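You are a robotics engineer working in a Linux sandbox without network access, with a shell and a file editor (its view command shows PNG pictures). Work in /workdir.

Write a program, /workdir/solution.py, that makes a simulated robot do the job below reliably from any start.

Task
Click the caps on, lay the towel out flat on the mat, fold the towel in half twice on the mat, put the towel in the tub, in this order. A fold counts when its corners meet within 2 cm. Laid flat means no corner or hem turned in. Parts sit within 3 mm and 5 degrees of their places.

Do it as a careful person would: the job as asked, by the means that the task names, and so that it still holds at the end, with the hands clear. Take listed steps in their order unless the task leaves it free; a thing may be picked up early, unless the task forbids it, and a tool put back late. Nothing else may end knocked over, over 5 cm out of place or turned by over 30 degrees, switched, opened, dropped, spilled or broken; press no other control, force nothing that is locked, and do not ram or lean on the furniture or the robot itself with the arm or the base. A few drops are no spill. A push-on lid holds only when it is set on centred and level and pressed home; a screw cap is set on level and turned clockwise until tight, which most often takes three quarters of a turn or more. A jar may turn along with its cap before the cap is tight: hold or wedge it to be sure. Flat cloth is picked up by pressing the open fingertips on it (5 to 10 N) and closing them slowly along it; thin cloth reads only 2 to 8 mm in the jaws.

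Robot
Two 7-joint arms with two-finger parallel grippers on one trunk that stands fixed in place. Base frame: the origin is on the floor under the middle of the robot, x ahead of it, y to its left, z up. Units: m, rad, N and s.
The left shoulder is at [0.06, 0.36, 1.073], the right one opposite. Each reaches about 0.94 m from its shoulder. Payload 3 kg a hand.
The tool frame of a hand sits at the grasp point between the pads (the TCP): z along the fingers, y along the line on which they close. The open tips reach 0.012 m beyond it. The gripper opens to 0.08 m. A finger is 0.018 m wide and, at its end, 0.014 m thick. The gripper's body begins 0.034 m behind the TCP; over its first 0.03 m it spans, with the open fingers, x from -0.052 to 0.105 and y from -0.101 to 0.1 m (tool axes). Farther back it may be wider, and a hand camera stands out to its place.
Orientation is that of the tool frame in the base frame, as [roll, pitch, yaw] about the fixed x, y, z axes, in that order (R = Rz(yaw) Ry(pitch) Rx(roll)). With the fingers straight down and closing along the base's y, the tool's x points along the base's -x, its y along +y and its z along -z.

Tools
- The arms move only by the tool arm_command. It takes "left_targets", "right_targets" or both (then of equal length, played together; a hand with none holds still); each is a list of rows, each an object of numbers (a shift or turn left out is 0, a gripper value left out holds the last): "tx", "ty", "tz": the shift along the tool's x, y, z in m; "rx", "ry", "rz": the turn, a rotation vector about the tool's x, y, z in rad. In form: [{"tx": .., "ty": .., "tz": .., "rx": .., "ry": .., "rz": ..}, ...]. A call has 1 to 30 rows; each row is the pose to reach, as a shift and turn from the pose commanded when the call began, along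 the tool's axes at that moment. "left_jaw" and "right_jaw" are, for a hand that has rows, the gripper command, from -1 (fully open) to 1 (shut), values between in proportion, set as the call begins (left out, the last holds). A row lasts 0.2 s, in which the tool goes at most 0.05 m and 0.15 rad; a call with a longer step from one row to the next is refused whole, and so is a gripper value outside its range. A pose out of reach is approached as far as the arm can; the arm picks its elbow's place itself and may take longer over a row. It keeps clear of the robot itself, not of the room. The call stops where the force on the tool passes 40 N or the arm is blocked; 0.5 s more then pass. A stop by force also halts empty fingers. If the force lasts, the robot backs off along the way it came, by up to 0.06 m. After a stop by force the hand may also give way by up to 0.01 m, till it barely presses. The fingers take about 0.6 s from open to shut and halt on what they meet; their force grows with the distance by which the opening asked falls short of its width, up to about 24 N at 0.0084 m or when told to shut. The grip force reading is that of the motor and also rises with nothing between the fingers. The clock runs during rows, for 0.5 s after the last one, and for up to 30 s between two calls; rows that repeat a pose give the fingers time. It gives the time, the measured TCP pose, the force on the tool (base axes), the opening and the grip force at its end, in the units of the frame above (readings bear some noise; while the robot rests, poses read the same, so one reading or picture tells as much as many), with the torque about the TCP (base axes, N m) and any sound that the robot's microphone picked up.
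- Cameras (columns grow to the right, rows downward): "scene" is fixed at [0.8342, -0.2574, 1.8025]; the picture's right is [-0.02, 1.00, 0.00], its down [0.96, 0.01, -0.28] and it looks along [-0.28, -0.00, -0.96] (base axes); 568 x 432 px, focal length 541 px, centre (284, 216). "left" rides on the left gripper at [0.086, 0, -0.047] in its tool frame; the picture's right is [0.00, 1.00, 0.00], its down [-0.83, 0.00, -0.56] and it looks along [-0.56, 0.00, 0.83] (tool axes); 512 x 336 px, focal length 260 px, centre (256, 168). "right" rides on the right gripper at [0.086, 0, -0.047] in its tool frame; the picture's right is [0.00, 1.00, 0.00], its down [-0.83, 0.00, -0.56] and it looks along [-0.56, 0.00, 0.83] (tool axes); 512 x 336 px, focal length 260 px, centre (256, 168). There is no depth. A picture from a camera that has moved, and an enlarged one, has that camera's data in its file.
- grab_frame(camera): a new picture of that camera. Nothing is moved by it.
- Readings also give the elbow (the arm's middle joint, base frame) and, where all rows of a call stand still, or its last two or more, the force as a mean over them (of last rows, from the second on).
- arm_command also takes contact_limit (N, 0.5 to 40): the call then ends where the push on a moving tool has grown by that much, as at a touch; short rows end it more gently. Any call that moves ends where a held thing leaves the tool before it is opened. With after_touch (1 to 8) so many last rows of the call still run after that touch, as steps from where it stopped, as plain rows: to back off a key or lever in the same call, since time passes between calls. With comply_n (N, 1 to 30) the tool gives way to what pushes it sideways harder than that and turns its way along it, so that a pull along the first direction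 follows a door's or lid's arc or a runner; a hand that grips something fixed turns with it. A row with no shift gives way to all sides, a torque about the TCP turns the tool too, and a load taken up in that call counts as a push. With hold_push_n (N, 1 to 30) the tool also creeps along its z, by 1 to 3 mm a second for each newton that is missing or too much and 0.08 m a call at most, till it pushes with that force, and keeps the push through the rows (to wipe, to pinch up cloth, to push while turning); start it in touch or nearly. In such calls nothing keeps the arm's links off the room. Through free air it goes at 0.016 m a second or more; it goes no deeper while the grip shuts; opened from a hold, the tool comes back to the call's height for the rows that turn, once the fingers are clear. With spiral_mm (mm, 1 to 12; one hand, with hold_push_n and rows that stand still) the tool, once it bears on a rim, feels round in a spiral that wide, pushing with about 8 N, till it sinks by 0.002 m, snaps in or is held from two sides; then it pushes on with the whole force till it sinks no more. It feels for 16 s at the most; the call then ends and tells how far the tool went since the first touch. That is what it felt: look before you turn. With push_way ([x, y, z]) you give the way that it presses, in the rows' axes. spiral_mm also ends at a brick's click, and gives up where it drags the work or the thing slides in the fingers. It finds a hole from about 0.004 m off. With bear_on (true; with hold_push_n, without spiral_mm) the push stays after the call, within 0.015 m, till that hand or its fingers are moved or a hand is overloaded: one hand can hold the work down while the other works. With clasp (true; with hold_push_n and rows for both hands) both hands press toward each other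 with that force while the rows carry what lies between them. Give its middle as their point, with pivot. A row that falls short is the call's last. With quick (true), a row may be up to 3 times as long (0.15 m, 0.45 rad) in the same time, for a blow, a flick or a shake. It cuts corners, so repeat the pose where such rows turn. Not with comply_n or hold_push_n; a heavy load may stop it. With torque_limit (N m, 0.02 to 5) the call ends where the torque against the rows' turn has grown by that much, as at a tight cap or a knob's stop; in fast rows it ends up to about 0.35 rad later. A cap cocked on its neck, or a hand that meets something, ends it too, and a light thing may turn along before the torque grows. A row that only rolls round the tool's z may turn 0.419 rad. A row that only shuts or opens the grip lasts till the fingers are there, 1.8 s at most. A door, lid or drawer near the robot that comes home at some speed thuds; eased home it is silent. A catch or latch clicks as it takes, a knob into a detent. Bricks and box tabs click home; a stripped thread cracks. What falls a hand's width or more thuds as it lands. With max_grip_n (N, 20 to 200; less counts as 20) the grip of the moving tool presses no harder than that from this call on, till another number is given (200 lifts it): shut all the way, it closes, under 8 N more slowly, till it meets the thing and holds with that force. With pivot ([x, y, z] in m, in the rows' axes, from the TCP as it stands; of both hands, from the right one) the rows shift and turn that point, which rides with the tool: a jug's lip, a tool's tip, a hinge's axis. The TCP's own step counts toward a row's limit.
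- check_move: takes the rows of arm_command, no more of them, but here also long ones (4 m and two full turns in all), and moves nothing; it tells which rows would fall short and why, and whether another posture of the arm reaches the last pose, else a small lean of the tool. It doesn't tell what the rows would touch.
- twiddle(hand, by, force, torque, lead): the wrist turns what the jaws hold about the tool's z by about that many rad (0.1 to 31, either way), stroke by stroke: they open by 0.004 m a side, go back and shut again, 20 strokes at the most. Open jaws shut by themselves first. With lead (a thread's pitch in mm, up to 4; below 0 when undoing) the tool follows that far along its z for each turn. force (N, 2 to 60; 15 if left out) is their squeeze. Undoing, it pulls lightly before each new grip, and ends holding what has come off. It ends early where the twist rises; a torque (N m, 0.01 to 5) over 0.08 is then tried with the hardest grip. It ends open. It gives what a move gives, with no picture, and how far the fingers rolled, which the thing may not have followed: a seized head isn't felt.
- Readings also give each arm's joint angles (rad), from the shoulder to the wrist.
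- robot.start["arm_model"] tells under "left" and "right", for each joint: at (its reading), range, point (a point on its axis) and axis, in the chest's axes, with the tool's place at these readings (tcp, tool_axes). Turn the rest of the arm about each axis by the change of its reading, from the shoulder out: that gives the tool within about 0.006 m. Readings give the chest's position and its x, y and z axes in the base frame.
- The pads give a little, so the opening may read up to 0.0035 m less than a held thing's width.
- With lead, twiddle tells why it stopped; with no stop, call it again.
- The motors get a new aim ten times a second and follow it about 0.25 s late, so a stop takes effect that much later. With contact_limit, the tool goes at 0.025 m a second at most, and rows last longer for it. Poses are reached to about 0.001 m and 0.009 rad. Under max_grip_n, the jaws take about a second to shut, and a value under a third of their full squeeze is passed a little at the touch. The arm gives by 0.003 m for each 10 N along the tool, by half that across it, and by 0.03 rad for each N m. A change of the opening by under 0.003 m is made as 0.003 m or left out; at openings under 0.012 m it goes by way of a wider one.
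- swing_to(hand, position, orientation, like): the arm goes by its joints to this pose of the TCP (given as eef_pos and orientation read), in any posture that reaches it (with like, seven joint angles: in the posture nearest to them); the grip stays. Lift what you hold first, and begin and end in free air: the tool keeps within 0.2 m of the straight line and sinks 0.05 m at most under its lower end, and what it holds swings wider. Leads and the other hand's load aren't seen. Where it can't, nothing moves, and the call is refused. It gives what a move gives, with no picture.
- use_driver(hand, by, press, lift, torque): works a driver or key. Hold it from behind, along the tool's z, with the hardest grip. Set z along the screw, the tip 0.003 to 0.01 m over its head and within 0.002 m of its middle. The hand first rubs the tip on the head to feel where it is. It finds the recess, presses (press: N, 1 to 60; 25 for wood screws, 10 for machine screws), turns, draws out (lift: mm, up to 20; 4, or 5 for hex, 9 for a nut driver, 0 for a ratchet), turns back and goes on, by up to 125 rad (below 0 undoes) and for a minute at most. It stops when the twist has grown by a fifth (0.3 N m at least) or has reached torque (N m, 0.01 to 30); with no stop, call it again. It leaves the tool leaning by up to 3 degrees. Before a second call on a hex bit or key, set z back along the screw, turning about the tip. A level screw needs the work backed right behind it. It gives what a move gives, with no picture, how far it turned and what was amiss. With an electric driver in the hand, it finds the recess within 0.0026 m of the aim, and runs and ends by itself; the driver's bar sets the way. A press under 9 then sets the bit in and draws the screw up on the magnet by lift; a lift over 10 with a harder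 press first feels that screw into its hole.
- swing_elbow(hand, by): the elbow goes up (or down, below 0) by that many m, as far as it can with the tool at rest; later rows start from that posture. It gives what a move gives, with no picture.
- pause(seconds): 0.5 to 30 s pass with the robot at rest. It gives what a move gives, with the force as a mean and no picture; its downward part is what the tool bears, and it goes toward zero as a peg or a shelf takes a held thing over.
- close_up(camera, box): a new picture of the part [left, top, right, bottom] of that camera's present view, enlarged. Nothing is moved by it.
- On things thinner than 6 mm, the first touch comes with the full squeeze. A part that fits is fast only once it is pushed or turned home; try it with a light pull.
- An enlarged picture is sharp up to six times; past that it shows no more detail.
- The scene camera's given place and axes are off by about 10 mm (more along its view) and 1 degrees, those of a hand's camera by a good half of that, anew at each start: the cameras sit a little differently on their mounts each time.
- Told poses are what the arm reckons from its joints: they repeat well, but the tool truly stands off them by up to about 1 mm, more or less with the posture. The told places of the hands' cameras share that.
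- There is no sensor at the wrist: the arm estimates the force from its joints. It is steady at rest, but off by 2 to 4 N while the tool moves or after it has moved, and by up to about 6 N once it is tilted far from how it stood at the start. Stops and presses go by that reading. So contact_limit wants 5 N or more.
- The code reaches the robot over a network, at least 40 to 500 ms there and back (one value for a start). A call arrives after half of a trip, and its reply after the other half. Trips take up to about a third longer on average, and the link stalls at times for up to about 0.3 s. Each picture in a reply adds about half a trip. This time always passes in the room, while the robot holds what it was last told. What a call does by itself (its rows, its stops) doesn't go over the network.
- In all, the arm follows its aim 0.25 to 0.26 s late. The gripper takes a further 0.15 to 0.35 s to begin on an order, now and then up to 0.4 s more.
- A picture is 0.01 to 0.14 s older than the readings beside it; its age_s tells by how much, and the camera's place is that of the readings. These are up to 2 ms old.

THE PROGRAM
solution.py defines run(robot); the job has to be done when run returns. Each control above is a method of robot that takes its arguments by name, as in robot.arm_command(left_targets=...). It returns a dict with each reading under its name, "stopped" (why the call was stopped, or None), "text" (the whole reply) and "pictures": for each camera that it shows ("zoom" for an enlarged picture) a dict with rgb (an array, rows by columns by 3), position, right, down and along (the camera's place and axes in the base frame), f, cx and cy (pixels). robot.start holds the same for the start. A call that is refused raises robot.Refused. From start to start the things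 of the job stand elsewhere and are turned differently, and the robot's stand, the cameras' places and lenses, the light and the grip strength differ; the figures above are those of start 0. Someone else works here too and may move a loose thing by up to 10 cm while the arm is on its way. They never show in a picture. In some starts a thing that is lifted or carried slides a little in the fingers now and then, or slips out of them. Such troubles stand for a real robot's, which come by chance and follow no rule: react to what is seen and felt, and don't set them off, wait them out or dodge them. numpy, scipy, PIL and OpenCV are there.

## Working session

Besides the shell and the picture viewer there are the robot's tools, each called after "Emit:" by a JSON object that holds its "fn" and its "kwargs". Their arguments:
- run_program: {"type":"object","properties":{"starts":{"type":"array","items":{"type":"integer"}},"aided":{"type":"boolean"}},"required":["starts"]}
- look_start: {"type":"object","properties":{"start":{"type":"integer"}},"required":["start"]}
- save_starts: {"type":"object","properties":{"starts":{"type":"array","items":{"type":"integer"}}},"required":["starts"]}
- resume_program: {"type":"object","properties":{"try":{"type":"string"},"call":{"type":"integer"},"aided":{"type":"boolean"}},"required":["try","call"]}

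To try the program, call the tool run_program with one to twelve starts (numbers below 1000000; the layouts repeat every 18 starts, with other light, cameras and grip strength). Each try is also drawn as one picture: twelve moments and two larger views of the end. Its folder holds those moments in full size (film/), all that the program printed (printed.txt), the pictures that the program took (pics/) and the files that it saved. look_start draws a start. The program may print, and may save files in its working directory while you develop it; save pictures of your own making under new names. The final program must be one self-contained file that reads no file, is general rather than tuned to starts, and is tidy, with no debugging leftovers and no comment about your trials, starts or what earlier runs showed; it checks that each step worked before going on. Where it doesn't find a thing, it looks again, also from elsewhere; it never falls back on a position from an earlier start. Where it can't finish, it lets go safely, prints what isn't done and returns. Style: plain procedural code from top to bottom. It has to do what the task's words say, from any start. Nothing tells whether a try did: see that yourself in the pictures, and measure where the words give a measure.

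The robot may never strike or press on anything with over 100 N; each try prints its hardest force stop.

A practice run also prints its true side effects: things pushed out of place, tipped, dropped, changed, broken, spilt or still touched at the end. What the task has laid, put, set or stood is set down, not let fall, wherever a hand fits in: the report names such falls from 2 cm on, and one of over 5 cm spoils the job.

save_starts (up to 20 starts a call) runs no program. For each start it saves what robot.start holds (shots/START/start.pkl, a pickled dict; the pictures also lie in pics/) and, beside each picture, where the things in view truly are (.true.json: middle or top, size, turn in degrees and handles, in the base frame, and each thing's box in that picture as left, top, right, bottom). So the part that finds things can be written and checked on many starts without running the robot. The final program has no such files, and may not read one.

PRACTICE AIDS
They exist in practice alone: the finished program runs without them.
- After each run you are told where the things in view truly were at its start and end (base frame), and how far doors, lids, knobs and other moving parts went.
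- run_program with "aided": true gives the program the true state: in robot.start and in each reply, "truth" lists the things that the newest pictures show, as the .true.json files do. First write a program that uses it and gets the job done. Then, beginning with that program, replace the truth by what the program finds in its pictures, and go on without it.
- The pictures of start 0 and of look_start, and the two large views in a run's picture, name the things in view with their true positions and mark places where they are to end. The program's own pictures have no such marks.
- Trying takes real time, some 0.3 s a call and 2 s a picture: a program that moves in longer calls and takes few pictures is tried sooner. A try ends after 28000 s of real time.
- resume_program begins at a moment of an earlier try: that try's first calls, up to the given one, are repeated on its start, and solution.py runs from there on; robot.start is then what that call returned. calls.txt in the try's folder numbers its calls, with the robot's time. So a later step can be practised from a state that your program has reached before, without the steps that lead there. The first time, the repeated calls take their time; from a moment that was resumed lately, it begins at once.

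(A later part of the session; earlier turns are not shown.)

```bash
cd /workdir && cat src/a_base.py
```

```text
"""Click the port caps on, lay the towel flat on the mat, fold it twice and put it in the tub.

A hand's pose is [x, y, z, yaw, lean_x, lean_y]: the TCP, the turn about the vertical (0: closing
along y, camera on the robot's side) and how far the fingers lean toward +x and +y (rad).
"""
import itertools
from types import SimpleNamespace

import cv2
import numpy as np
from scipy.optimize import least_squares
from scipy.spatial.transform import Rotation

TABLE = 0.74
MAT_TOP = 0.741
MAT_SIDE = 0.36
TIP = 0.012                     # the fingertips reach this far beyond the TCP
SIDES = ("left", "right")
OTHER = {"left": "right", "right": "left"}
INWARD = {"left": -1, "right": 1}
CHEST = np.array([0.0, 0.0, 1.073])
SHOULDER = {side: CHEST + [0.06, -0.36 * INWARD[side], 0.0] for side in SIDES}
FINGERS_DOWN = np.diag([-1.0, 1.0, -1.0])

# The bench around the mat's middle, as boxes (x from, x to, y from, y to, top).
BENCH = np.array([
    [-2.0, 2.0, -1.0, -0.395, 3.0],         # wall
    [-0.35, 1.0, 0.555, 1.5, 0.88],         # side counter
    [-0.15, 0.6, 0.585, 1.5, 0.96],         # things on the counter
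    [0.05, 0.6, 0.61, 1.5, 1.22],           # press
    [0.33, 0.7, -0.21, 0.21, 1.01],         # leaflet
    [0.22, 0.27, -0.165, -0.115, 0.815],    # filter bell
    [0.22, 0.29, -0.09, 0.06, 0.78],        # filter base
    [0.245, 0.265, -0.025, -0.005, 0.867],  # its stem
    [0.22, 0.25, 0.085, 0.115, 0.79],       # new screen
    [0.235, 0.265, 0.145, 0.175, 0.79],     # burnt screen
    [0.26, 0.30, 0.20, 0.24, 0.751],        # screen retainer
    [0.135, 0.225, -0.33, -0.21, 0.77],     # scrap tray
])

W = SimpleNamespace()           # the robot, its last readings and what has been found so far


class Unfinished(Exception):
    """A step could not be done."""


# ---------------------------------------------------------------- geometry

def unit(v):
    v = np.asarray(v, float)
    return v / max(np.linalg.norm(v), 1e-9)


def heading(v):
    return float(np.arctan2(v[1], v[0]))


def toward(angle):
    return np.array([np.cos(angle), np.sin(angle)])


def left_of(v):
    return np.array([-v[1], v[0]])


def wrap(angle, period=2 * np.pi):
    return (angle + period / 2) % period - period / 2


def pose_at(xy, z, yaw=0.0, lean=(0.0, 0.0)):
    return np.array([xy[0], xy[1], z, yaw, lean[0], lean[1]], float)


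def raised(pose, by):
    return pose + [0, 0, by, 0, 0, 0]


def axes_of(pose):
    """The tool's axes at a pose, or at each of several."""
    pose = np.asarray(pose)
    lean = Rotation.from_rotvec(pose[..., [5, 4, 3]] * [1, -1, 0])
    return (lean * Rotation.from_rotvec(pose[..., 3:4] * [0, 0, 1])).as_matrix() @ FINGERS_DOWN


# ---------------------------------------------------------------- room for the arms

def arm_frames(side, joints):
    """For rows of joint angles: a point on each joint's axis, the axes, the TCP and the tool's axes."""
    model = W.robot.start["arm_model"][side]
    turn, shift = np.tile(np.eye(3), (len(joints), 1, 1)), np.tile(CHEST, (len(joints), 1))
    points, axes = [], []
    for angle, point, axis in zip((joints - model["at"]).T, model["point"], model["axis"]):
        points.append(turn @ point + shift)
        axes.append(turn @ axis)
        cross = np.cross(np.eye(3), axis)
        angle = angle[:, None, None]
        turn = turn @ (np.eye(3) + np.sin(angle) * cross + (1 - np.cos(angle)) * (cross @ cross))
        shift = points[-1] - turn @ point
    return (np.stack(points, 1), np.stack(axes, 1), turn @ model["tcp"] + shift,
            turn @ np.transpose(model["tool_axes"]))


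def posture(side, poses, tuck=0.0):
    """Joint angles for poses, with the elbow up and `tuck` m inward, and how far each falls short."""
    poses = np.atleast_2d(poses)
    wanted, limits = axes_of(poses), np.array(W.robot.start["arm_model"][side]["range"])
    out = poses[:, :2] - 0.207 * wanted[:, :2, 2] - SHOULDER[side][:2]
    bearing = np.arctan2(out[:, 1], out[:, 0])
    inward = INWARD[side] * np.c_[-np.sin(bearing), np.cos(bearing), 0 * bearing]
    joints = np.tile([8 * tuck, 0.4, -8 * tuck, 2.0, 0.0, 0.8, 0.0], (len(poses), 1))
    joints[:, 0] += INWARD[side] * bearing
    joints[:, 6] += INWARD[side] * (bearing - poses[:, 3])
    easy = np.diag([0, 0, 0.002, 0, 0.004, 0, 0])
    for _ in range(16):
        points, axes, tcp, tool = arm_frames(side, joints)
        miss = np.c_[poses[:, :3] - tcp, 0.15 * np.cross(tool, wanted, axis=1).sum(2)]
        elbow = np.cross(axes, points[:, 3:4] - points) @ inward[..., None] * (np.arange(7) < 3)[:, None]
        slopes = np.concatenate([np.cross(axes, tcp[:, None] - points), 0.3 * axes, 0.06 * elbow,
                                 np.broadcast_to(easy, (len(poses), 7, 7))], 2)
        errors = np.c_[miss, 0.06 * (tuck - ((points[:, 3] - SHOULDER[side]) * inward).sum(1)), -joints @ easy]
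        change = np.linalg.solve(slopes @ slopes.transpose(0, 2, 1) + 2e-5 * np.eye(7), slopes @ errors[..., None])[..., 0]
        joints = joints + change / np.maximum(1, abs(change).max(1, keepdims=True) / 0.4)
        joints = np.clip(joints, limits[:, 0] + [0.1, 0.1, 0.1, 0.55, 0.1, 0.1, 0.1], limits[:, 1] - 0.06)
    return joints, np.linalg.norm(miss, axis=1)


def followed(side, joints, start, end):
    """The postures that the arm passes on a straight way, and how far it falls short at the end."""
    limits = np.array(W.robot.start["arm_model"][side]["range"])
    steps = 2 + int(np.linalg.norm(end[:3] - start[:3]) / 0.02 + np.linalg.norm(end[3:] - start[3:]) / 0.1)
    poses, path = np.linspace(start, end, steps), []
    for position, wanted in zip(poses[:, :3], axes_of(poses)):
        for _ in range(3):
            points, axes, tcp, tool = (part[0] for part in arm_frames(side, joints[None]))
            miss = np.r_[position - tcp, 0.5 * np.cross(tool, wanted, axis=0).sum(1)]
            free = (joints > limits[:, 0]) & (joints < limits[:, 1])
            slopes = np.c_[np.cross(axes, tcp - points), axes] * np.where(free, 1, 0.1)[:, None]
            change = slopes @ np.linalg.solve(slopes.T @ slopes + 1e-4 * np.eye(6), miss)
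            joints = np.clip(joints + change * np.where(free, 1, 0.1), limits[:, 0], limits[:, 1])
        path.append(joints)
    return np.array(path), float(np.linalg.norm(miss * [1, 1, 1, 0.2, 0.2, 0.2]))


def hand_balls(gap):
    """Balls (x, y, z, radius) in tool axes that cover the hand; the last six are the fingers."""
    balls = [(x, y, z, 0.008) for x in (-0.018, 0.018) for y in np.linspace(-0.093, 0.093, 11)
             for z in (-0.042, -0.09)]
    balls += [(-0.044, y, z, 0.008) for y in (-0.01, 0.01) for z in (-0.046, -0.07)]
    balls += [(0.09, 0, -0.054, 0.02), (0.055, 0, -0.068, 0.012), (0, 0, -0.13, 0.048)]
    balls += [(0, way * (gap / 2 + out), z, 0.009) for way in (-1, 1)
              for out, z in ((0.006, 0.002), (0.008, -0.012), (0.016, -0.027))]
    return np.array(balls)


def arm_balls(side, joints, gap):
    """For rows of joint angles, the centres and radii of balls that cover the links and the hand."""
    points, axes, tcp, tool = arm_frames(side, joints)
    elbow, wrist, forearm, along = points[:, 3], points[:, 5], INWARD[side] * axes[:, 4], tool[..., 2]
    across = -INWARD[side] * np.cross(along, tcp - wrist) / 0.088
    links = [(tcp - 0.207 * along, 0.05), (tcp - 0.257 * along, 0.048), (wrist, 0.06),
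             (wrist + 0.075 * across, 0.055), (wrist - 0.12 * forearm + 0.07 * across, 0.04),
             (wrist - 0.24 * forearm, 0.065), (elbow + 0.065 * axes[:, 3], 0.065),
             (elbow - 0.065 * axes[:, 3], 0.065)]
    hand = hand_balls(gap)
    centres = np.concatenate([np.stack([centre for centre, _ in links], 1),
                              tcp[:, None] + hand[:, :3] @ tool.transpose(0, 2, 1)], 1)
    return centres, np.r_[[radius + 0.01 for _, radius in links], hand[:, 3]]


def box_gap(centres, radii, boxes):
    """For each set of balls, the least distance to boxes that stand up from the floor."""
    p = centres[..., None, :]
    d = np.stack([np.maximum(boxes[:, 0] - p[..., 0], p[..., 0] - boxes[:, 1]),
                  np.maximum(boxes[:, 2] - p[..., 1], p[..., 1] - boxes[:, 3]),
                  p[..., 2] - boxes[:, 4]], -1)
    outside = np.linalg.norm(np.maximum(d, 0), axis=-1) + np.minimum(d.max(-1), 0)
    return (outside - radii[:, None]).min((-1, -2))


def clearance(side, joints, gap=0.0, things=None):
    """For rows of joint angles, the arm's least distance from the bench and the things on it."""
    centres, radii = arm_balls(side, joints, gap)
    gaps = [box_gap(centres - [*W.mat, 0], radii, BENCH), (centres[..., 2] - radii)[:, :-6].min(1) - TABLE + 0.004]
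    for middle, yaw, boxes in W.things.values() if things is None else things:
        turn = Rotation.from_rotvec([0, 0, yaw]).as_matrix()
        gaps.append(box_gap((centres - [*middle, 0]) @ turn, radii, boxes))
    return np.min(gaps, 0)


def room(side, poses, gap=0.0, things=None, tuck=0.0):
    """The clearance at each pose; below zero also where the pose is out of reach."""
    joints, miss = posture(side, poses, tuck)
    return np.where(miss < 0.001, clearance(side, joints, gap, things), -0.01 - miss)


def room_between(joints):
    """The least distance between the two arms, for rows of joint angles ({side: rows})."""
    (a, a_radii), (b, b_radii) = (arm_balls(side, np.atleast_2d(joints[side]), 0.05) for side in SIDES)
    return (np.linalg.norm(a[:, :, None] - b[:, None], axis=-1) - a_radii[:, None] - b_radii).min((1, 2))


def way_room(ways, starts):
    """The least room that the arms have on their ways ({side: poses}) from postures ({side: joints})."""
    paths, space = {side: joints_of(side) for side in SIDES}, 0.012
    for side, way in ways.items():
        path = [starts[side][None]]
        for start, end in zip(way, way[1:]):
            leg, miss = followed(side, path[-1][-1], start, end)
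            path.append(leg[np.linspace(0, len(leg) - 1, 7, dtype=int)[1:]])
            space = min(space, 0.012 - 3 * max(miss - 0.002, 0))
        paths[side] = np.vstack(path)
        space = min(space, clearance(side, paths[side], 0.03).min())
    return min(space, room_between(paths).min())


def within_reach(side, pose):
    """The pose, leaned away from the shoulder or toward it as far as is needed to reach it."""
    distance = np.linalg.norm(pose[:3] - SHOULDER[side])
    if 0.37 < distance < 0.55:
        return pose
    out = unit(pose[:2] - SHOULDER[side][:2]) * (1.2 if distance > 0.5 else -0.5)
    leaned = pose + np.outer(np.linspace(0, 1, 25), [0, 0, 0, 0, *out])
    return leaned[np.maximum(posture(side, leaned)[1], 0.0008).argmin()]


# ---------------------------------------------------------------- motion

def call(control, **arguments):
    reply = getattr(W.robot, control)(**arguments)
    W.now.update(reply)
    W.snaps += "snap" in reply.get("heard", "")
    return reply


def measured(side):
    axes = Rotation.from_euler("xyz", W.now[side + "_orientation"]).as_matrix()
    return np.array(W.now[side + "_eef_pos"]), axes


def joints_of(side):
    return np.array(W.now[side + "_joint angles"])


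def pose_of(side):
    position, axes = measured(side)
    lean = unit(axes[:2, 2]) * np.arccos(np.clip(-axes[2, 2], -1, 1))
    upright = axes_of(pose_at((0, 0), 0, 0, lean)) @ FINGERS_DOWN
    yaw = heading(-(upright.T @ axes)[:, 0])
    guess = heading(position - SHOULDER[side]) - INWARD[side] * joints_of(side)[6]
    return np.array([*position, guess + wrap(yaw - guess), *lean])


def opening(side):
    return W.now[side + "_finger_gap"]


def jaw_value(gap):
    return float(np.clip(1 - gap / 0.04, -1, 1))


def row_to(origin, pose):
    position, axes = origin
    shift = axes.T @ (pose[:3] - position)
    turn = Rotation.from_matrix(axes.T @ axes_of(pose)).as_rotvec()
    return dict(zip(("tx", "ty", "tz", "rx", "ry", "rz"), map(float, (*shift, *turn))))


def move(ways, step=0.045, gaps=None, rest=0, **options):
    """Take hands through their poses together ({side: poses}); returns why it stopped, if it did."""
    ways = {side: np.vstack([pose_of(side), poses]) for side, poses in ways.items()}
    legs = np.diff(np.stack(list(ways.values())), axis=1)
    cost = np.maximum(np.linalg.norm(legs[..., :3], axis=-1) / step,
                      np.linalg.norm(legs[..., 3:], axis=-1) / 0.13).max(0) + 1e-6
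    knots = np.r_[0, np.cumsum(cost)]
    times = np.linspace(0, knots[-1], int(np.ceil(knots[-1])) + 1)[1:]
    times = np.r_[times, [knots[-1]] * rest]
    paths = {side: np.stack([np.interp(times, knots, column) for column in way.T], 1)
             for side, way in ways.items()}
    origins = {side: measured(side) for side in ways}
    options.update({side + "_jaw": jaw_value(gap) for side, gap in (gaps or {}).items()})
    for first in range(0, len(times), 30):
        part = {side: path[first:first + 30] for side, path in paths.items()}
        rows = {side + "_targets": [row_to(origins[side], pose) for pose in part[side]] for side in ways}
        stopped = call("arm_command", **rows, **options)["stopped"]
        if stopped:
            return stopped
        origins = {side: (part[side][-1, :3], axes_of(part[side][-1])) for side in ways}
    return None


def stand(sides, rows=1, gap=None, **options):
    """Keep hands where they are for some rows, with a new opening if one is given."""
    for side in sides:
        options[side + "_targets"] = [{"tz": 0.0}] * rows
        if gap is not None:
            options[side + "_jaw"] = jaw_value(gap)
    return call("arm_command", **options)


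def swing(side, pose, joints):
    """Take a hand to a pose by its joints, so that the arm ends in a known posture; if need be, a little further out first."""
    for out in (0.0, 0.04, 0.08):
        aim = within_reach(side, pose + pose_at((out, 0.0), 0.0)) if out else pose
        angles = Rotation.from_matrix(axes_of(aim)).as_euler("xyz")
        try:
            call("swing_to", hand=side, position=aim[:3].tolist(), orientation=angles.tolist(), like=joints.tolist())
        except W.robot.Refused as e:
            say('REFUSED', out, e)
            continue
        if not out:
            return
        break
    move({side: pose})


def travel(side, goal, gap=None, height=0.90, tuck=0.0, above=0.0):
    """Take a hand to a pose, or to a point `above` it, by a way that is clear of the room and the other arm."""
    here, hover, ways = pose_of(side), raised(goal, above), []
    arrived = followed(side, posture(side, goal, tuck)[0][0], goal, hover)[0][-1]
    for lift, inset in ((0, 0), (0, 0.05), (0.03, 0.05), (0.03, 0.1), (0.08, 0.1), (0.15, 0.15)):
        ends, legs, short = [], [], 0.0
        for pose, joints in ((here, joints_of(side)), (hover, arrived)):
            end = pose.copy()
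            if end[2] < height + lift + 0.03 * bool(inset):
                end[:3] = *(end[:2] + inset * unit(W.mat + [-0.05, 0] - end[:2])), max(end[2], height + lift)
                end = within_reach(side, end)
            leg, miss = followed(side, joints, pose, end)
            ends, legs, short = ends + [end], legs + [leg], max(short, miss - 0.002)
        path = np.vstack([legs[0][1:], np.linspace(legs[0][-1], legs[1][-1], 16), legs[1][:0:-1]])
        crossing = slice(len(legs[0]), len(legs[0]) + 14)
        space = min(clearance(side, path[crossing], 0.06).min(), clearance(side, path).min() + 0.012, 0.012,
                    room_between({side: path, OTHER[side]: joints_of(OTHER[side])}).min() + 0.02) - 3 * short
        ways.append((space, ends, legs[1][-1]))
        if space == 0.012:
            break
    space, ends, joints = max(ways, key=lambda way: way[0])
    if space < 0.008: say('tight way', space)
    if np.linalg.norm(ends[0] - here) > 0.005:
        move({side: ends[0]})
    swing(side, ends[1], joints)
    if gap is not None or np.linalg.norm(ends[1] - hover) > 0.001:
        move({side: hover}, gaps=None if gap is None else {side: gap})


def parking(side):
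    """A pose from which the arm hides nothing on the mat and leaves the other arm its room."""
    if side == "left":
        return pose_at((0.38, W.mat[1] + 0.56), 1.08, -np.pi / 2)
    return pose_at((0.44, min(W.mat[1] - 0.22, -0.37)), 1.02)


def holds_cloth(side):
    return 0.0011 < opening(side) < 0.022


def park(*sides):
    """Take hands out of the way, unless they hold the towel."""
    for side in sides:
        if not holds_cloth(side) and np.linalg.norm(pose_of(side)[:3] - parking(side)[:3]) > 0.01:
            travel(side, parking(side))


# ---------------------------------------------------------------- cameras

def colour_cast(rgb):
    """The tint that a camera gives to the grey things which fill most of its view."""
    pixels = cv2.blur(rgb.astype(np.float32), (5, 5))[::4, ::4].reshape(-1, 3)
    pixels = pixels[(pixels.min(1) > 50) & (pixels.max(1) < 245)]
    tints, cast = pixels / pixels.mean(1, keepdims=True), np.ones(3, np.float32)
    for spread in (0.16, 0.08, 0.04):
        grey = abs(tints - cast).max(1) < spread
        if grey.sum() > 100:
            cast = np.median(tints[grey], 0)
    return cast


def corrected(picture, camera, error=None):
    """A picture with its camera's true place, from the error of the mount (turn, shift)."""
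    error = W.error[camera] if error is None else error
    axes = np.stack([picture["right"], picture["down"], picture["along"]], 1)
    return SimpleNamespace(rgb=picture["rgb"], told=picture, camera=camera, f=picture["f"],
                           centre=np.array([picture["cx"], picture["cy"]]) - 0.5,
                           eye=picture["position"] + axes @ error[3:],
                           axes=axes @ cv2.Rodrigues(np.array(error[:3], float))[0])


def look(camera):
    return corrected(call("grab_frame", camera=camera)["pictures"][camera], camera)


def expected_view(side, position, axes):
    """The camera of a hand whose tool is at this position, with these axes."""
    start = W.robot.start
    view = corrected(start["pictures"][side], side)
    turn = axes @ Rotation.from_euler("xyz", start[side + "_orientation"]).as_matrix().T
    view.eye, view.axes = position + turn @ (view.eye - start[side + "_eef_pos"]), turn @ view.axes
    return view


def close_look(camera, points, margin):
    """An enlarged picture of the part of a hand camera's view that holds the points."""
    view = expected_view(camera, *measured(camera))
    pixels, size = project(view, points), np.array(view.rgb.shape[1::-1])
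    low = np.clip(pixels.min(0) - margin, 0, size - 40)
    high = np.clip(pixels.max(0) + margin, low + 40, size)
    reply = call("close_up", camera=camera, box=[int(v) for v in (*low, *high)])
    return corrected(reply["pictures"]["zoom"], camera)


def project(view, points):
    local = (np.asarray(points, float) - view.eye) @ view.axes
    return view.centre + view.f * local[..., :2] / np.maximum(local[..., 2:], 1e-3)


def on_plane(view, pixels, z):
    flat = (np.asarray(pixels, float) - view.centre) / view.f
    rays = np.concatenate([flat, np.ones_like(flat[..., :1])], -1) @ view.axes.T
    return view.eye[:2] + rays[..., :2] * (z - view.eye[2]) / np.minimum(rays[..., 2:], -1e-3)


def from_above(view, image, corner, size, z, cell):
    """An image of the view laid onto the plane at z: rows run along x, columns along y."""
    x, y = np.meshgrid(*(corner[i] + np.arange(0, size[i], cell) for i in (0, 1)), indexing="ij")
    pixels = project(view, np.stack([x, y, np.full_like(x, z)], -1)).astype(np.float32)
    return cv2.remap(image, pixels[..., 0], pixels[..., 1], cv2.INTER_LINEAR)


def channels(view):
    smooth = cv2.GaussianBlur(view.rgb.astype(np.float32), (0, 0), 0.7) / W.cast[view.camera]
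    return smooth[..., 0], smooth[..., 1], smooth[..., 2]


def contours_of(mask, least=0):
    found = cv2.findContours(mask.astype(np.uint8), cv2.RETR_EXTERNAL, cv2.CHAIN_APPROX_NONE)[0]
    return sorted((c[:, 0] for c in found if cv2.contourArea(c) > least), key=cv2.contourArea, reverse=True)


def looking(side, target, yaw, distance, slant):
    """The pose from which the hand's camera sees a point, looking `slant` off the vertical."""
    pose = pose_at(target, 0, yaw, (slant - 0.597) * toward(yaw))
    sight = np.r_[np.sin(slant) * toward(yaw), -np.cos(slant)]
    pose[:3] = np.r_[target[:2], TABLE] - distance * sight - axes_of(pose) @ [0.086, 0, -0.047]
    return within_reach(side, pose)


# ---------------------------------------------------------------- the mat, and the cameras' true places

def greenness(view):
    r, g, b = channels(view)
    return np.where(g > 0.93 * b, (g - r) / (g + r + 10), 0).astype(np.float32)


def rough_mat(views):
    """The middle of the square that holds the most green, or None."""
    corner, cell = np.array([0.1, -1.0]), 0.004
    green = np.max([from_above(view, greenness(view), corner, (1.0, 1.6), MAT_TOP, cell) > 0.16
                    for view in views], 0)
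    cover = cv2.blur(green.astype(np.float32), (int(MAT_SIDE / cell),) * 2, borderType=cv2.BORDER_CONSTANT)
    if cover.max() < 0.4:
        return None
    return corner + cell * np.argwhere(cover > cover.max() - 0.01).mean(0)


def mat_edge(view):
    """Pixels on the outline of the mat."""
    r, g, _ = channels(view)
    excess = (g - r) * cv2.dilate(np.uint8(greenness(view) > 0.16), np.ones((5, 5)))
    plateau = cv2.dilate(cv2.blur(excess, (3, 3)), np.ones((9, 9)))
    outline = contours_of(cv2.resize(excess - 0.5 * plateau, None, fx=2, fy=2) > 0)[0][::6] / 2 - 0.25
    inside = (outline > 2).all(1) & (outline < np.array(view.rgb.shape[1::-1]) - 3).all(1)
    return outline[inside]


def fit_cameras(views):
    """Fit the mat's place, the hand cameras' mounts and the blur of edges to the mat's outline."""
    edges = [(SIDES.index(view.camera), view.told, mat_edge(view)) for view in views]

    def misfit(x):
        parts = [x[2:3] / 0.002, x[3:15] / np.tile([0.02] * 3 + [0.01] * 3, 2) * 0.3]
        for index, told, pixels in edges:
            view = corrected(told, SIDES[index], x[3 + 6 * index:9 + 6 * index])
            points = on_plane(view, pixels, MAT_TOP)
            local = (points - x[:2]) @ np.array([toward(x[2]), left_of(toward(x[2]))]).T
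            distance = np.hypot(np.linalg.norm(points - view.eye[:2], axis=1), view.eye[2] - MAT_TOP)
            parts.append((abs(local).max(1) - MAT_SIDE / 2) * view.f / distance + 100 * x[15])
        return np.concatenate(parts)

    x = np.r_[W.mat, 0, W.error["left"], W.error["right"], 0.005]
    for scale in (10, 3, 1, 0.5):
        x = least_squares(misfit, x, loss="cauchy", f_scale=scale, x_scale=0.01, max_nfev=25).x
    W.mat, W.error["left"], W.error["right"] = x[:2], x[3:9], x[9:15]
    return np.mean(abs(misfit(x)) < 1)


def find_mat():
    views = [corrected(W.robot.start["pictures"][name], name) for name in W.error]
    W.mat = rough_mat(views)
    if W.mat is None:
        move({side: pose_at((0.42, SHOULDER[side][1] * 0.9), 1.12) for side in SIDES})
        W.mat = rough_mat([look(name) for name in W.error])
    if W.mat is None:
        raise Unfinished("the mat was not found")
    sights = {"left": [((-0.05, 0.06), -1.5, 0.40), ((-0.08, 0.08), -0.8, 0.36), ((-0.13, 0.14), 0.3, 0.2)],
              "right": [((-0.05, -0.03), 0.0, 0.42), ((-0.10, 0.02), 1.2, 0.30), ((-0.12, -0.13), -1.2, 0.2)]}
    views = []
    for side in SIDES:
        park(OTHER[side])
        for offset, yaw, distance in sights[side]:
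            travel(side, looking(side, W.mat + offset, yaw, distance, 0.5))
            views.append(look(side))
    if fit_cameras(views) < 0.5:
        raise Unfinished("the mat's outline does not fit the pictures")


def begin(robot):
    W.robot, W.now, W.things, W.twist, W.snaps = robot, dict(robot.start), {}, {}, 0
    W.mat, W.done, W.leading, W.at_tip = None, 0, 0, {}
    W.error = {name: np.zeros(6) for name in ("scene", *SIDES)}
    W.cast = {name: colour_cast(robot.start["pictures"][name]["rgb"]) for name in W.error}
```

```bash
cd /workdir && sed -n 1,400p src/c_cloth.py
```

```text
# ---------------------------------------------------------------- seeing the towel and the tub

CELL = 0.001
TOWEL_SIDE = 0.29
DIAGONAL = 0.415
TUB_RIM = 0.79
TUB = np.array([[-0.1, 0.1, -0.1, -0.094, TUB_RIM], [-0.1, 0.1, 0.094, 0.1, TUB_RIM],
                [-0.1, -0.094, -0.1, 0.1, TUB_RIM], [0.094, 0.1, -0.1, 0.1, TUB_RIM]])


def red(view):
    """Where a picture shows the red of the towel."""
    r, g, b = channels(view)
    return (r - g > 0.28 * r + 4) & (g - b < 0.3 * (r - b) + 4)


def unhidden(view):
    """The pixels of a picture taken just now that no arm hides."""
    free = np.ones(view.rgb.shape[:2], np.uint8)
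    for side in SIDES:
        centres, radii = arm_balls(side, joints_of(side)[None], opening(side))
        own = slice(-6, None) if side == view.camera else slice(None)
        for centre, radius in zip(centres[0, own], radii[own]):
            depth = (centre - view.eye) @ view.axes[:, 2]
            if depth > radius + 0.01:
                size = view.f * (radius * 1.3 + (0.003 if side == view.camera else 0.012)) / depth
                cv2.circle(free, np.int32(project(view, centre)), int(size), 0, -1)
    return free


def bench_map(view, mask, z=MAT_TOP + 0.002):
    """A mask laid onto the bench: 1 where it holds, -1 where it does not, 0 where the bench is not seen."""
    plane = from_above(view, np.float32(mask * 2.0 - 1) * unhidden(view), W.mat + [-0.3, -0.3], (0.62, 0.86), z, CELL)
    return np.sign(plane)


def towel_in(maps, near=None):
    """The outline (anticlockwise) of the towel, or of its part near a point, in maps of the bench, and whether all of it was seen."""
    cloth = np.uint8((np.max(maps, 0) > 0) & (np.min(maps, 0) >= 0))
    cloth[515:, :220] = 0       # the filter bell is red as well
    found = contours_of(cv2.morphologyEx(cloth, cv2.MORPH_OPEN, np.ones((3, 3))), 3000 if near is None else 300)
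    if not found:
        return None, False
    if near is not None:
        found.sort(key=lambda cells: np.linalg.norm(W.mat - 0.3 + cells[:, ::-1] * CELL - near, axis=1).min())
    unseen = cv2.dilate(np.uint8(~np.any(maps, 0)), np.ones((7, 7)))
    ring = np.vstack([found[0], found[0][:1]])[:, ::-1] * CELL
    way = np.r_[0, np.cumsum(np.linalg.norm(np.diff(ring, axis=0), axis=1))]
    ring = np.stack([np.interp(np.arange(0, way[-1], CELL), way, column) for column in ring.T], 1)
    if cv2.contourArea(np.float32(ring), True) < 0:
        ring = ring[::-1]
    return W.mat + [-0.3, -0.3] + ring, not unseen[found[0][:, 1], found[0][:, 0]].any()


def corners_of(outline):
    """The points of an outline, each with its way inward and how much it is like a flat corner (0 to 1)."""
    count = len(outline)
    ahead, behind = (np.roll(outline, way * 22, 0) - outline for way in (-1, 1))
    angles = np.arctan2(ahead[:, 0] * behind[:, 1] - ahead[:, 1] * behind[:, 0], (ahead * behind).sum(1)) % (2 * np.pi)
    corners = []
    for i in np.argsort(angles)[:np.sum(angles < 2.72)]:
        if all(abs(wrap(i - corner.index, count)) > 24 for corner in corners):
            (p, a, first), (q, b, second) = (line_through(outline[(i + way * np.arange(8, 45)) % count]) for way in (1, -1))
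            blunt = np.hypot((outline[i] - p) @ left_of(a), (outline[i] - q) @ left_of(b))
            flaws = np.array([a @ b / 0.2, max(first, second) / 0.0028, blunt / 0.007])
            square = np.exp(-flaws @ flaws)
            inward = unit(a + b) if square > 0.2 else unit(ahead[i] + behind[i])
            corners.append(SimpleNamespace(index=i, xy=outline[i], inward=inward, angle=angles[i], square=square))
    return corners


def tucked_corners(outline):
    """Places where two hems head for a corner whose tip is turned under, the likeliest first."""
    count, found = len(outline), []
    runs = [line_through(outline[(i + np.arange(36)) % count]) for i in range(count)]
    for i, width in itertools.product(range(0, count, 2), range(24, 64, 4)):
        before, after = runs[(i - 36) % count], runs[(i + width) % count]
        if left_of(before[1]) @ after[1] > 0.8:
            fold, inward = outline[(i + np.arange(2, width - 2)) % count], unit(after[1] - before[1])
            (middle, along, stray), tucked = line_through(fold), np.linalg.norm(fold - crossing(before, after), axis=1).min()
            flaws = np.array([before[1] @ after[1] / 0.3, max(before[2], after[2]) / 0.002, stray / 0.003, along @ inward / 0.5])
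            if tucked > 0.008 and flaws @ flaws < 2.6 and is_smooth(middle, 0.035):
                found.append(SimpleNamespace(xy=middle, inward=unit(inward + left_of(along)), tucked=tucked, flaw=flaws @ flaws))
    return sorted(found, key=lambda corner: corner.flaw)


def line_through(points):
    """The middle and the direction of a run of points, and how far they stray from that line."""
    middle = points.mean(0)
    along = np.linalg.svd(points - middle, full_matrices=False)[2][0]
    return middle, along * np.sign(along @ (points[-1] - points[0])), abs((points - middle) @ left_of(along)).max()


def crossing(first, second):
    """The point where two lines meet."""
    (p, a, _), (q, b, _) = first, second
    return p + a * ((q - p) @ left_of(b)) / (a @ left_of(b) + 1e-9)


def frame_of(outline):
    """The four points where the straight sides of a roughly oblong outline would meet, anticlockwise."""
    box = cv2.boxPoints(cv2.minAreaRect(np.float32(outline))).astype(float)
    box = box[np.argsort([heading(point - box.mean(0)) for point in box])]
    for reach in (0.02, 0.005):
        lines = []
        for a, b in zip(box, np.roll(box, -1, 0)):
            part = (outline - a) @ (b - a) / ((b - a) @ (b - a))
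            near = (abs(part - 0.5) < 0.36) & (abs((outline - a) @ left_of(unit(b - a))) < reach)
            lines.append(line_through(outline[near] if near.sum() > 20 else np.array([a, b])))
        box = np.array([crossing(lines[i - 1], lines[i]) for i in range(4)])
    return box


def cover_of(outline):
    """The area within an outline, as a part of that of the flat towel."""
    return cv2.contourArea(np.float32(outline)) / TOWEL_SIDE ** 2


def towel_view(side):
    """The map of the towel in a new picture of a hand's camera; a wide view also tells if the manifold has been moved."""
    W.view, known = look(side), W.things["manifold"]
    if side == "right" and W.view.eye[2] > TABLE + 0.25:
        find_ports(W.view)
        if np.linalg.norm(W.things["manifold"][0] - known[0]) < 0.012:
            W.things["manifold"] = known
    return bench_map(W.view, red(W.view))


def wrinkles_in(view, maps):
    """The points of the towel at which its shading changes sharply."""
    light = np.log(from_above(view, channels(view)[0], W.mat + [-0.3, -0.3], (0.62, 0.86), MAT_TOP + 0.002, CELL) + 1)
    inner = cv2.erode(np.uint8((maps[-1] > 0) & (np.min(maps, 0) >= 0)), np.ones((9, 9))) > 0
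    return W.mat - 0.3 + CELL * np.argwhere(inner & (np.hypot(*np.gradient(cv2.GaussianBlur(light, (0, 0), 0.8))) > 0.03))


def is_smooth(xy, radius):
    return np.sum(np.linalg.norm(W.wrinkles - xy, axis=1) < radius) < 25


def see_towel():
    """Look at the towel from two places or more, beginning where it was left; returns its outline."""
    maps = []
    for turn in range(8):
        held = holds_cloth("left")
        side = "left" if W.towel[1] > W.mat[1] + 0.25 and not held else "right"
        aim = np.clip(W.towel + [0.02, 0.08 * (-1) ** turn], W.mat - [0.2, 0.15], W.mat + [0.15, 0.03 if held else 0.36])
        park(OTHER[side])
        travel(side, looking(side, aim, 0.0, 0.40 + 0.02 * (turn // 2), 0.3), 0.08)
        maps.append(towel_view(side))
        outline, whole = towel_in(maps)
        if outline is None:
            W.towel, maps = W.mat + [(0.1, 0.35), (0.0, 0.0), (-0.1, 0.3)][turn % 3], []
            continue
        W.towel = (outline.min(0) + outline.max(0)) / 2
        if held or len(maps) > (1 if whole else 3):
            W.wrinkles = wrinkles_in(W.view, maps)
            return outline
    raise Unfinished("the towel was not found")


def tub_in(view):
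    """The tub's middle and turn, from the outline that its rim and its base make in a picture, or None."""
    r, g, b = channels(view)
    for pixels in contours_of((b - r > 0.25 * b + 4) & (b - g > 0.12 * b), 2000):
        levels = np.stack([on_plane(view, pixels[::3], z) for z in (TUB_RIM, TABLE)])

        def misfit(x):
            return abs((levels - x[:2]) @ np.array([toward(x[2]), left_of(toward(x[2]))]).T).max(2).min(0) - 0.1

        middle, _, degrees = cv2.minAreaRect(np.float32(levels[0]))
        fit = least_squares(misfit, [*middle, np.radians(degrees)], loss="cauchy", f_scale=0.003)
        if np.mean(abs(fit.fun) < 0.005) > 0.6:
            return fit.x[:2], wrap(fit.x[2], np.pi / 2)
    return None


def see_tub():
    """Look for the tub, first from where the left hand parks; returns how far it has moved."""
    for aim in (None, (-0.1, 0.35), (0.1, 0.35), (-0.1, 0.15)):
        if aim:
            travel("left", looking("left", W.mat + aim, -np.pi / 2, 0.45, 0.5))
        else:
            park("left")
        tub = tub_in(look("left"))
        if tub:
            before, W.things["tub"] = W.things.get("tub", tub)[0], (*tub, TUB)
            say('tub', tub[0] - W.mat, tub[1], [np.array(t['centre'][:2]) - W.mat for t in thing('tub') if 'centre' in t])
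            park("left")
            return np.linalg.norm(tub[0] - before)
    raise Unfinished("the tub was not found")


# ---------------------------------------------------------------- handling cloth

TOUCH = MAT_TOP + TIP + 0.0015  # height of the TCP with the fingertips on one layer of cloth
BITE = 0.017                    # how far from a corner's tip the fingers take it
RIDGE = 0.047                   # the opening with which they pinch up an even ridge


def middle_yaw(side, xy):
    """The turn of the hand at a place that leaves the wrist as far to go either way."""
    return heading(xy - SHOULDER[side][:2]) + 0.78 * INWARD[side]


def in_yaw_range(side, xy, yaw):
    """The same turn of the hand, as the angle that the wrist can make at a place."""
    return middle_yaw(side, xy) + wrap(yaw - middle_yaw(side, xy))


def holding_pose(side, xy, z, yaw, lean=(0.0, 0.0)):
    """A pose for a hand with cloth in it, turned and leaned as the arm needs to get there."""
    yaw = np.clip(yaw, middle_yaw(side, xy) - 2.45, middle_yaw(side, xy) + 2.45)
    return within_reach(side, pose_at(xy, z, yaw, lean))


def low_poses(side, xy, closing, turns, gap, shifts=((0.0, 0.0),), rise=0.0):
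    """Poses with the fingertips on the cloth that close about along a direction and have room to shift, the best first."""
    poses, costs = [], []
    for turn, half, lean in itertools.product(turns, (0.5, -0.5), (0.0, 0.1, -0.1, 0.2, -0.2, 0.4, -0.4, 0.6, -0.6, -0.8)):
        yaw = in_yaw_range(side, xy, heading(closing) + turn + half * np.pi)
        poses.append(pose_at(xy - 0.004 * lean * toward(yaw), TOUCH + rise + 0.005 * abs(lean), yaw, lean * toward(yaw)))
        costs.append(0.012 * abs(turn) + 0.008 * abs(lean) + 0.001 * abs(yaw - middle_yaw(side, xy)))
    space = np.min([room(side, poses + pose_at(shift, 0), gap) for shift in shifts], 0)
    best = []
    for i in np.argsort(costs - np.minimum(space, 0.006)):
        if space[i] > 0.001 and all(abs(poses[i][3] - pose[3]) > 0.1 for pose in best):
            best.append(poses[i])
    return best


def grips_at(side, corner, bite=BITE):
    """Ways to pinch a corner, the best first: a sharp one across its tip, any from its tip inward."""
    xy, grips = corner.xy + bite * corner.inward, []
    if corner.angle < 1.95:
        gap = min(0.08, 2 * (bite + 0.009) * np.tan(max(corner.angle, 1.4) / 2) + 0.01)
        grips += [SimpleNamespace(pose=pose, gap=gap, across=True, corner=corner)
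                  for pose in low_poses(side, xy, left_of(corner.inward), (0.0, 0.2, -0.2, 0.4, -0.4), gap)]
    if not grips or corner.square < 0.2:
        grips += [SimpleNamespace(pose=pose, gap=2 * bite + 0.012, across=False, corner=corner)
                  for pose in low_poses(side, xy, corner.inward, (0.0, 0.35, -0.35, 0.7, -0.7), 2 * bite + 0.012)]
    return grips


def top_grips(side, corner):
    """Ways to pinch only the uppermost layer near a corner, the best first."""
    poses = low_poses(side, corner.xy + 0.05 * corner.inward, corner.inward, (0.0, 0.4, -0.4, 0.8, -0.8, 1.57), 0.048, rise=0.004)
    return [SimpleNamespace(pose=pose, gap=0.048, across=False, corner=corner) for pose in poses]


def hem_grips(side, xy, along):
    """Ways to pinch up a ridge across a hem, the best first."""
    return [SimpleNamespace(pose=pose, gap=RIDGE, corner=None) for pose in low_poses(side, xy, along, (0.0,), RIDGE)]


def touch_down(poses, force):
    """Lower the fingertips until they bear on what lies at poses ({side: pose}), and press with about that force."""
    for side, pose in poses.items():
        for limit in (5, 8):
            move({side: raised(pose, -0.008)}, step=0.003, contact_limit=limit)
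            if pose_of(side)[2] < pose[2] + 0.0025:
                break
    move({side: raised(pose_of(side), -0.0003 * force) for side in poses})


def bear_down(poses, depth=0.0015):
    """Lower the fingertips a little below poses ({side: pose}); the arm's give makes the force."""
    move({side: raised(pose, 0.006) for side, pose in poses.items()}, step=0.01)
    move({side: raised(pose, -depth) for side, pose in poses.items()}, step=0.004)


def set_jaws(sides, gap, rows=2, **options):
    """Bring the fingers to an opening; a stop by force halts them, so they are told again."""
    for _ in range(3):
        if not stand(sides, rows, gap, **options)["stopped"]:
            break


def pinch_ridges(grips, depth=0.0025, doubled=None):
    """With the hands above their grips ({side: grip}), pinch up the flat cloth; tells whether all of them hold it.

    The hand named by `doubled` has to get two layers.
    """
    move({side: raised(grip.pose, 0.02) for side, grip in grips.items()}, gaps=dict.fromkeys(grips, RIDGE), rest=2)
    for deeper in (0.0, 0.001, 0.002):
        bear_down({side: grip.pose for side, grip in grips.items()}, depth + deeper)
        set_jaws(grips, 0.0, max_grip_n=20)
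        for side in grips: show('ridge %.1f' % (1000 * (depth + deeper)), side)
        grips = {side: grip for side, grip in grips.items()
                 if not holds_cloth(side) or (side == doubled and opening(side) < 0.0028)}
        if not grips:
            return True
        set_jaws(grips, RIDGE, 3)
    move({side: raised(grip.pose, 0.04) for side, grip in grips.items()})
    return False


def pinch(side, grip, tuck=0.0):
    """Press the open fingertips down at a corner or a hem and close them; tells whether they hold cloth."""
    corner = grip.corner
    travel(side, grip.pose, grip.gap, 0.86, tuck, 0.05)
    if corner is None:
        return pinch_ridges({side: grip})
    for deeper in (0.0, 0.004, 0.008):
        outline, _ = towel_in([towel_view(side)], corner.xy)
        if outline is None or np.linalg.norm(outline - corner.xy, axis=1).min() > 0.03:
            return False
        shifts = [seen.xy - corner.xy for seen in corners_of(outline) if seen.inward @ corner.inward > 0.7]
        shift = min([shift for shift in shifts if np.linalg.norm(shift) < 0.025] or [np.zeros(2)], key=np.linalg.norm)
        aims = grip.pose + np.outer([1.0, 0.6, 0.3, 0.0], [*(shift + deeper * corner.inward), 0, 0, 0, 0])
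        aim = aims[np.argmax(room(side, aims, grip.gap, tuck=tuck) > -0.002)]
        move({side: raised(aim, 0.012)}, gaps={side: grip.gap + 2.5 * deeper})
        if grip.across and deeper < 0.008:
            touch_down({side: aim}, 0)
            set_jaws([side], 0.0, 3, max_grip_n=20)
        else:
            touch_down({side: aim}, 6)
            stand([side], 3, 0.0, hold_push_n=7, push_way=(-measured(side)[1][2]).tolist(), max_grip_n=20)
        show('pinch %s %s %d lean%.1f' % ('X' if grip.across else 'R', (shift * 1000).round(), deeper * 1000, np.linalg.norm(aim[4:])), side)
        if opening(side) > 0.004:
            stand([side], 3, 0.0)
        if holds_cloth(side):
            grip.pose, W.twist[side] = aim, heading(corner.inward) - aim[3]
            W.at_tip[side] = np.linalg.norm(aim[:2] - corner.xy - shift) < 0.035
            move({side: raised(aim, 0.006)})
            return True
        move({side: raised(grip.pose, 0.05)}, gaps={side: grip.gap})
    return False


def let_go(*sides):
    set_jaws(sides, 0.04)
    move({side: raised(pose_of(side), 0.04) for side in sides}, step=0.03)


def plan_hands(options, styles, ways_of):
    """One of each hand's grips, the elbows' tucks and the first style for which the arms have room, or None."""
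    choices, resting = [], {side: joints_of(side) for side in SIDES}
    ranks = sorted(itertools.product(*(range(len(grips)) for grips in options.values())), key=sum)
    for choice, tucks in itertools.product(ranks, ({"left": 0.0, "right": 0.0}, {"left": 0.0, "right": 0.12})):
        grips = {side: options[side][i] for side, i in zip(options, choice)}
        starts = {side: posture(side, grip.pose, tucks[side])[0][0] for side, grip in grips.items()}
        if room_between({**resting, **starts})[0] > 0.005:
            choices.append((grips, tucks, starts))
        if len(choices) == 8:
            break
    for style in styles:
        for grips, tucks, starts in choices:
            if way_room(ways_of(grips, style), starts) > 0.001:
                return grips, tucks, style
    return None


def go_above(grips, tucks, above=0.035):
    """Take the hands to just above their grips ({side: grip}), the left one first."""
    if "left" in grips:
        park("right")
    for side, grip in grips.items():
        travel(side, grip.pose, grip.gap, 0.85, tucks[side], above)


def presses_at(side, xy, shift):
    """Ways to press on the cloth with the fingers shut and to shift it."""
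    poses = low_poses(side, xy, left_of(shift), (0.0, 0.4, -0.4, 0.8, -0.8, 1.2, -1.2, 1.57), 0.0, [(0.0, 0.0), shift])
    return [SimpleNamespace(pose=pose, gap=0.0, shift=pose_at(shift, 0.0)) for pose in poses]


def spreads_at(side, xy, shift, out):
    """Ways to spread a corner between the fingertips, shift it, and spread it again further out."""
    poses = low_poses(side, xy, left_of(out), (0.0, 0.2, -0.2, 0.4, -0.4), 0.04, [(0.0, 0.0), shift, shift + out])
    return [SimpleNamespace(pose=pose, gap=0.016, shift=pose_at(shift, 0.0), out=pose_at(out, 0.0)) for pose in poses]


def stroke(options, depth):
    """Press or spread the cloth with hands ({side: ways to do it}) and shift it; tells whether they could."""
    plan = plan_hands(options, [None], lambda grips, _: {side: [grip.pose, grip.pose + grip.shift] for side, grip in grips.items()})
    if plan is None:
        say('NO STROKE', [len(o) for o in options.values()])
        return False
    grips, tucks, _ = plan
    spreading = {side: grip for side, grip in grips.items() if grip.gap}
    go_above(grips, tucks)
    bear_down({side: grip.pose for side, grip in grips.items()}, depth)
    if spreading:
        set_jaws(spreading, 0.04, max_grip_n=20)
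    move({side: pose_of(side) + grip.shift for side, grip in grips.items()}, step=0.004)
    say('stroke', *['%s y%.1f l%.1f g%d s%d F%s' % (side[0], g.pose[3], np.linalg.norm(g.pose[4:]), 1000 * g.gap, 1000 * np.linalg.norm(g.shift), np.round(W.now[side + '_contact_force'])) for side, g in grips.items()])
    if spreading:
        tips = {side: grip.pose + grip.shift + grip.out for side, grip in spreading.items()}
        move({side: raised(pose_of(side), 0.025) for side in spreading})
        move({side: raised(pose, 0.025) for side, pose in tips.items()}, gaps=dict.fromkeys(tips, 0.014), rest=2)
        bear_down(tips, depth)
        set_jaws(tips, 0.036)
    move({side: raised(pose_of(side), 0.05) for side in grips})
    return True


def unroll(corner, sides):
    """Press on the cloth just beyond a tip that is turned under and draw it inward; tells whether a hand could."""
```

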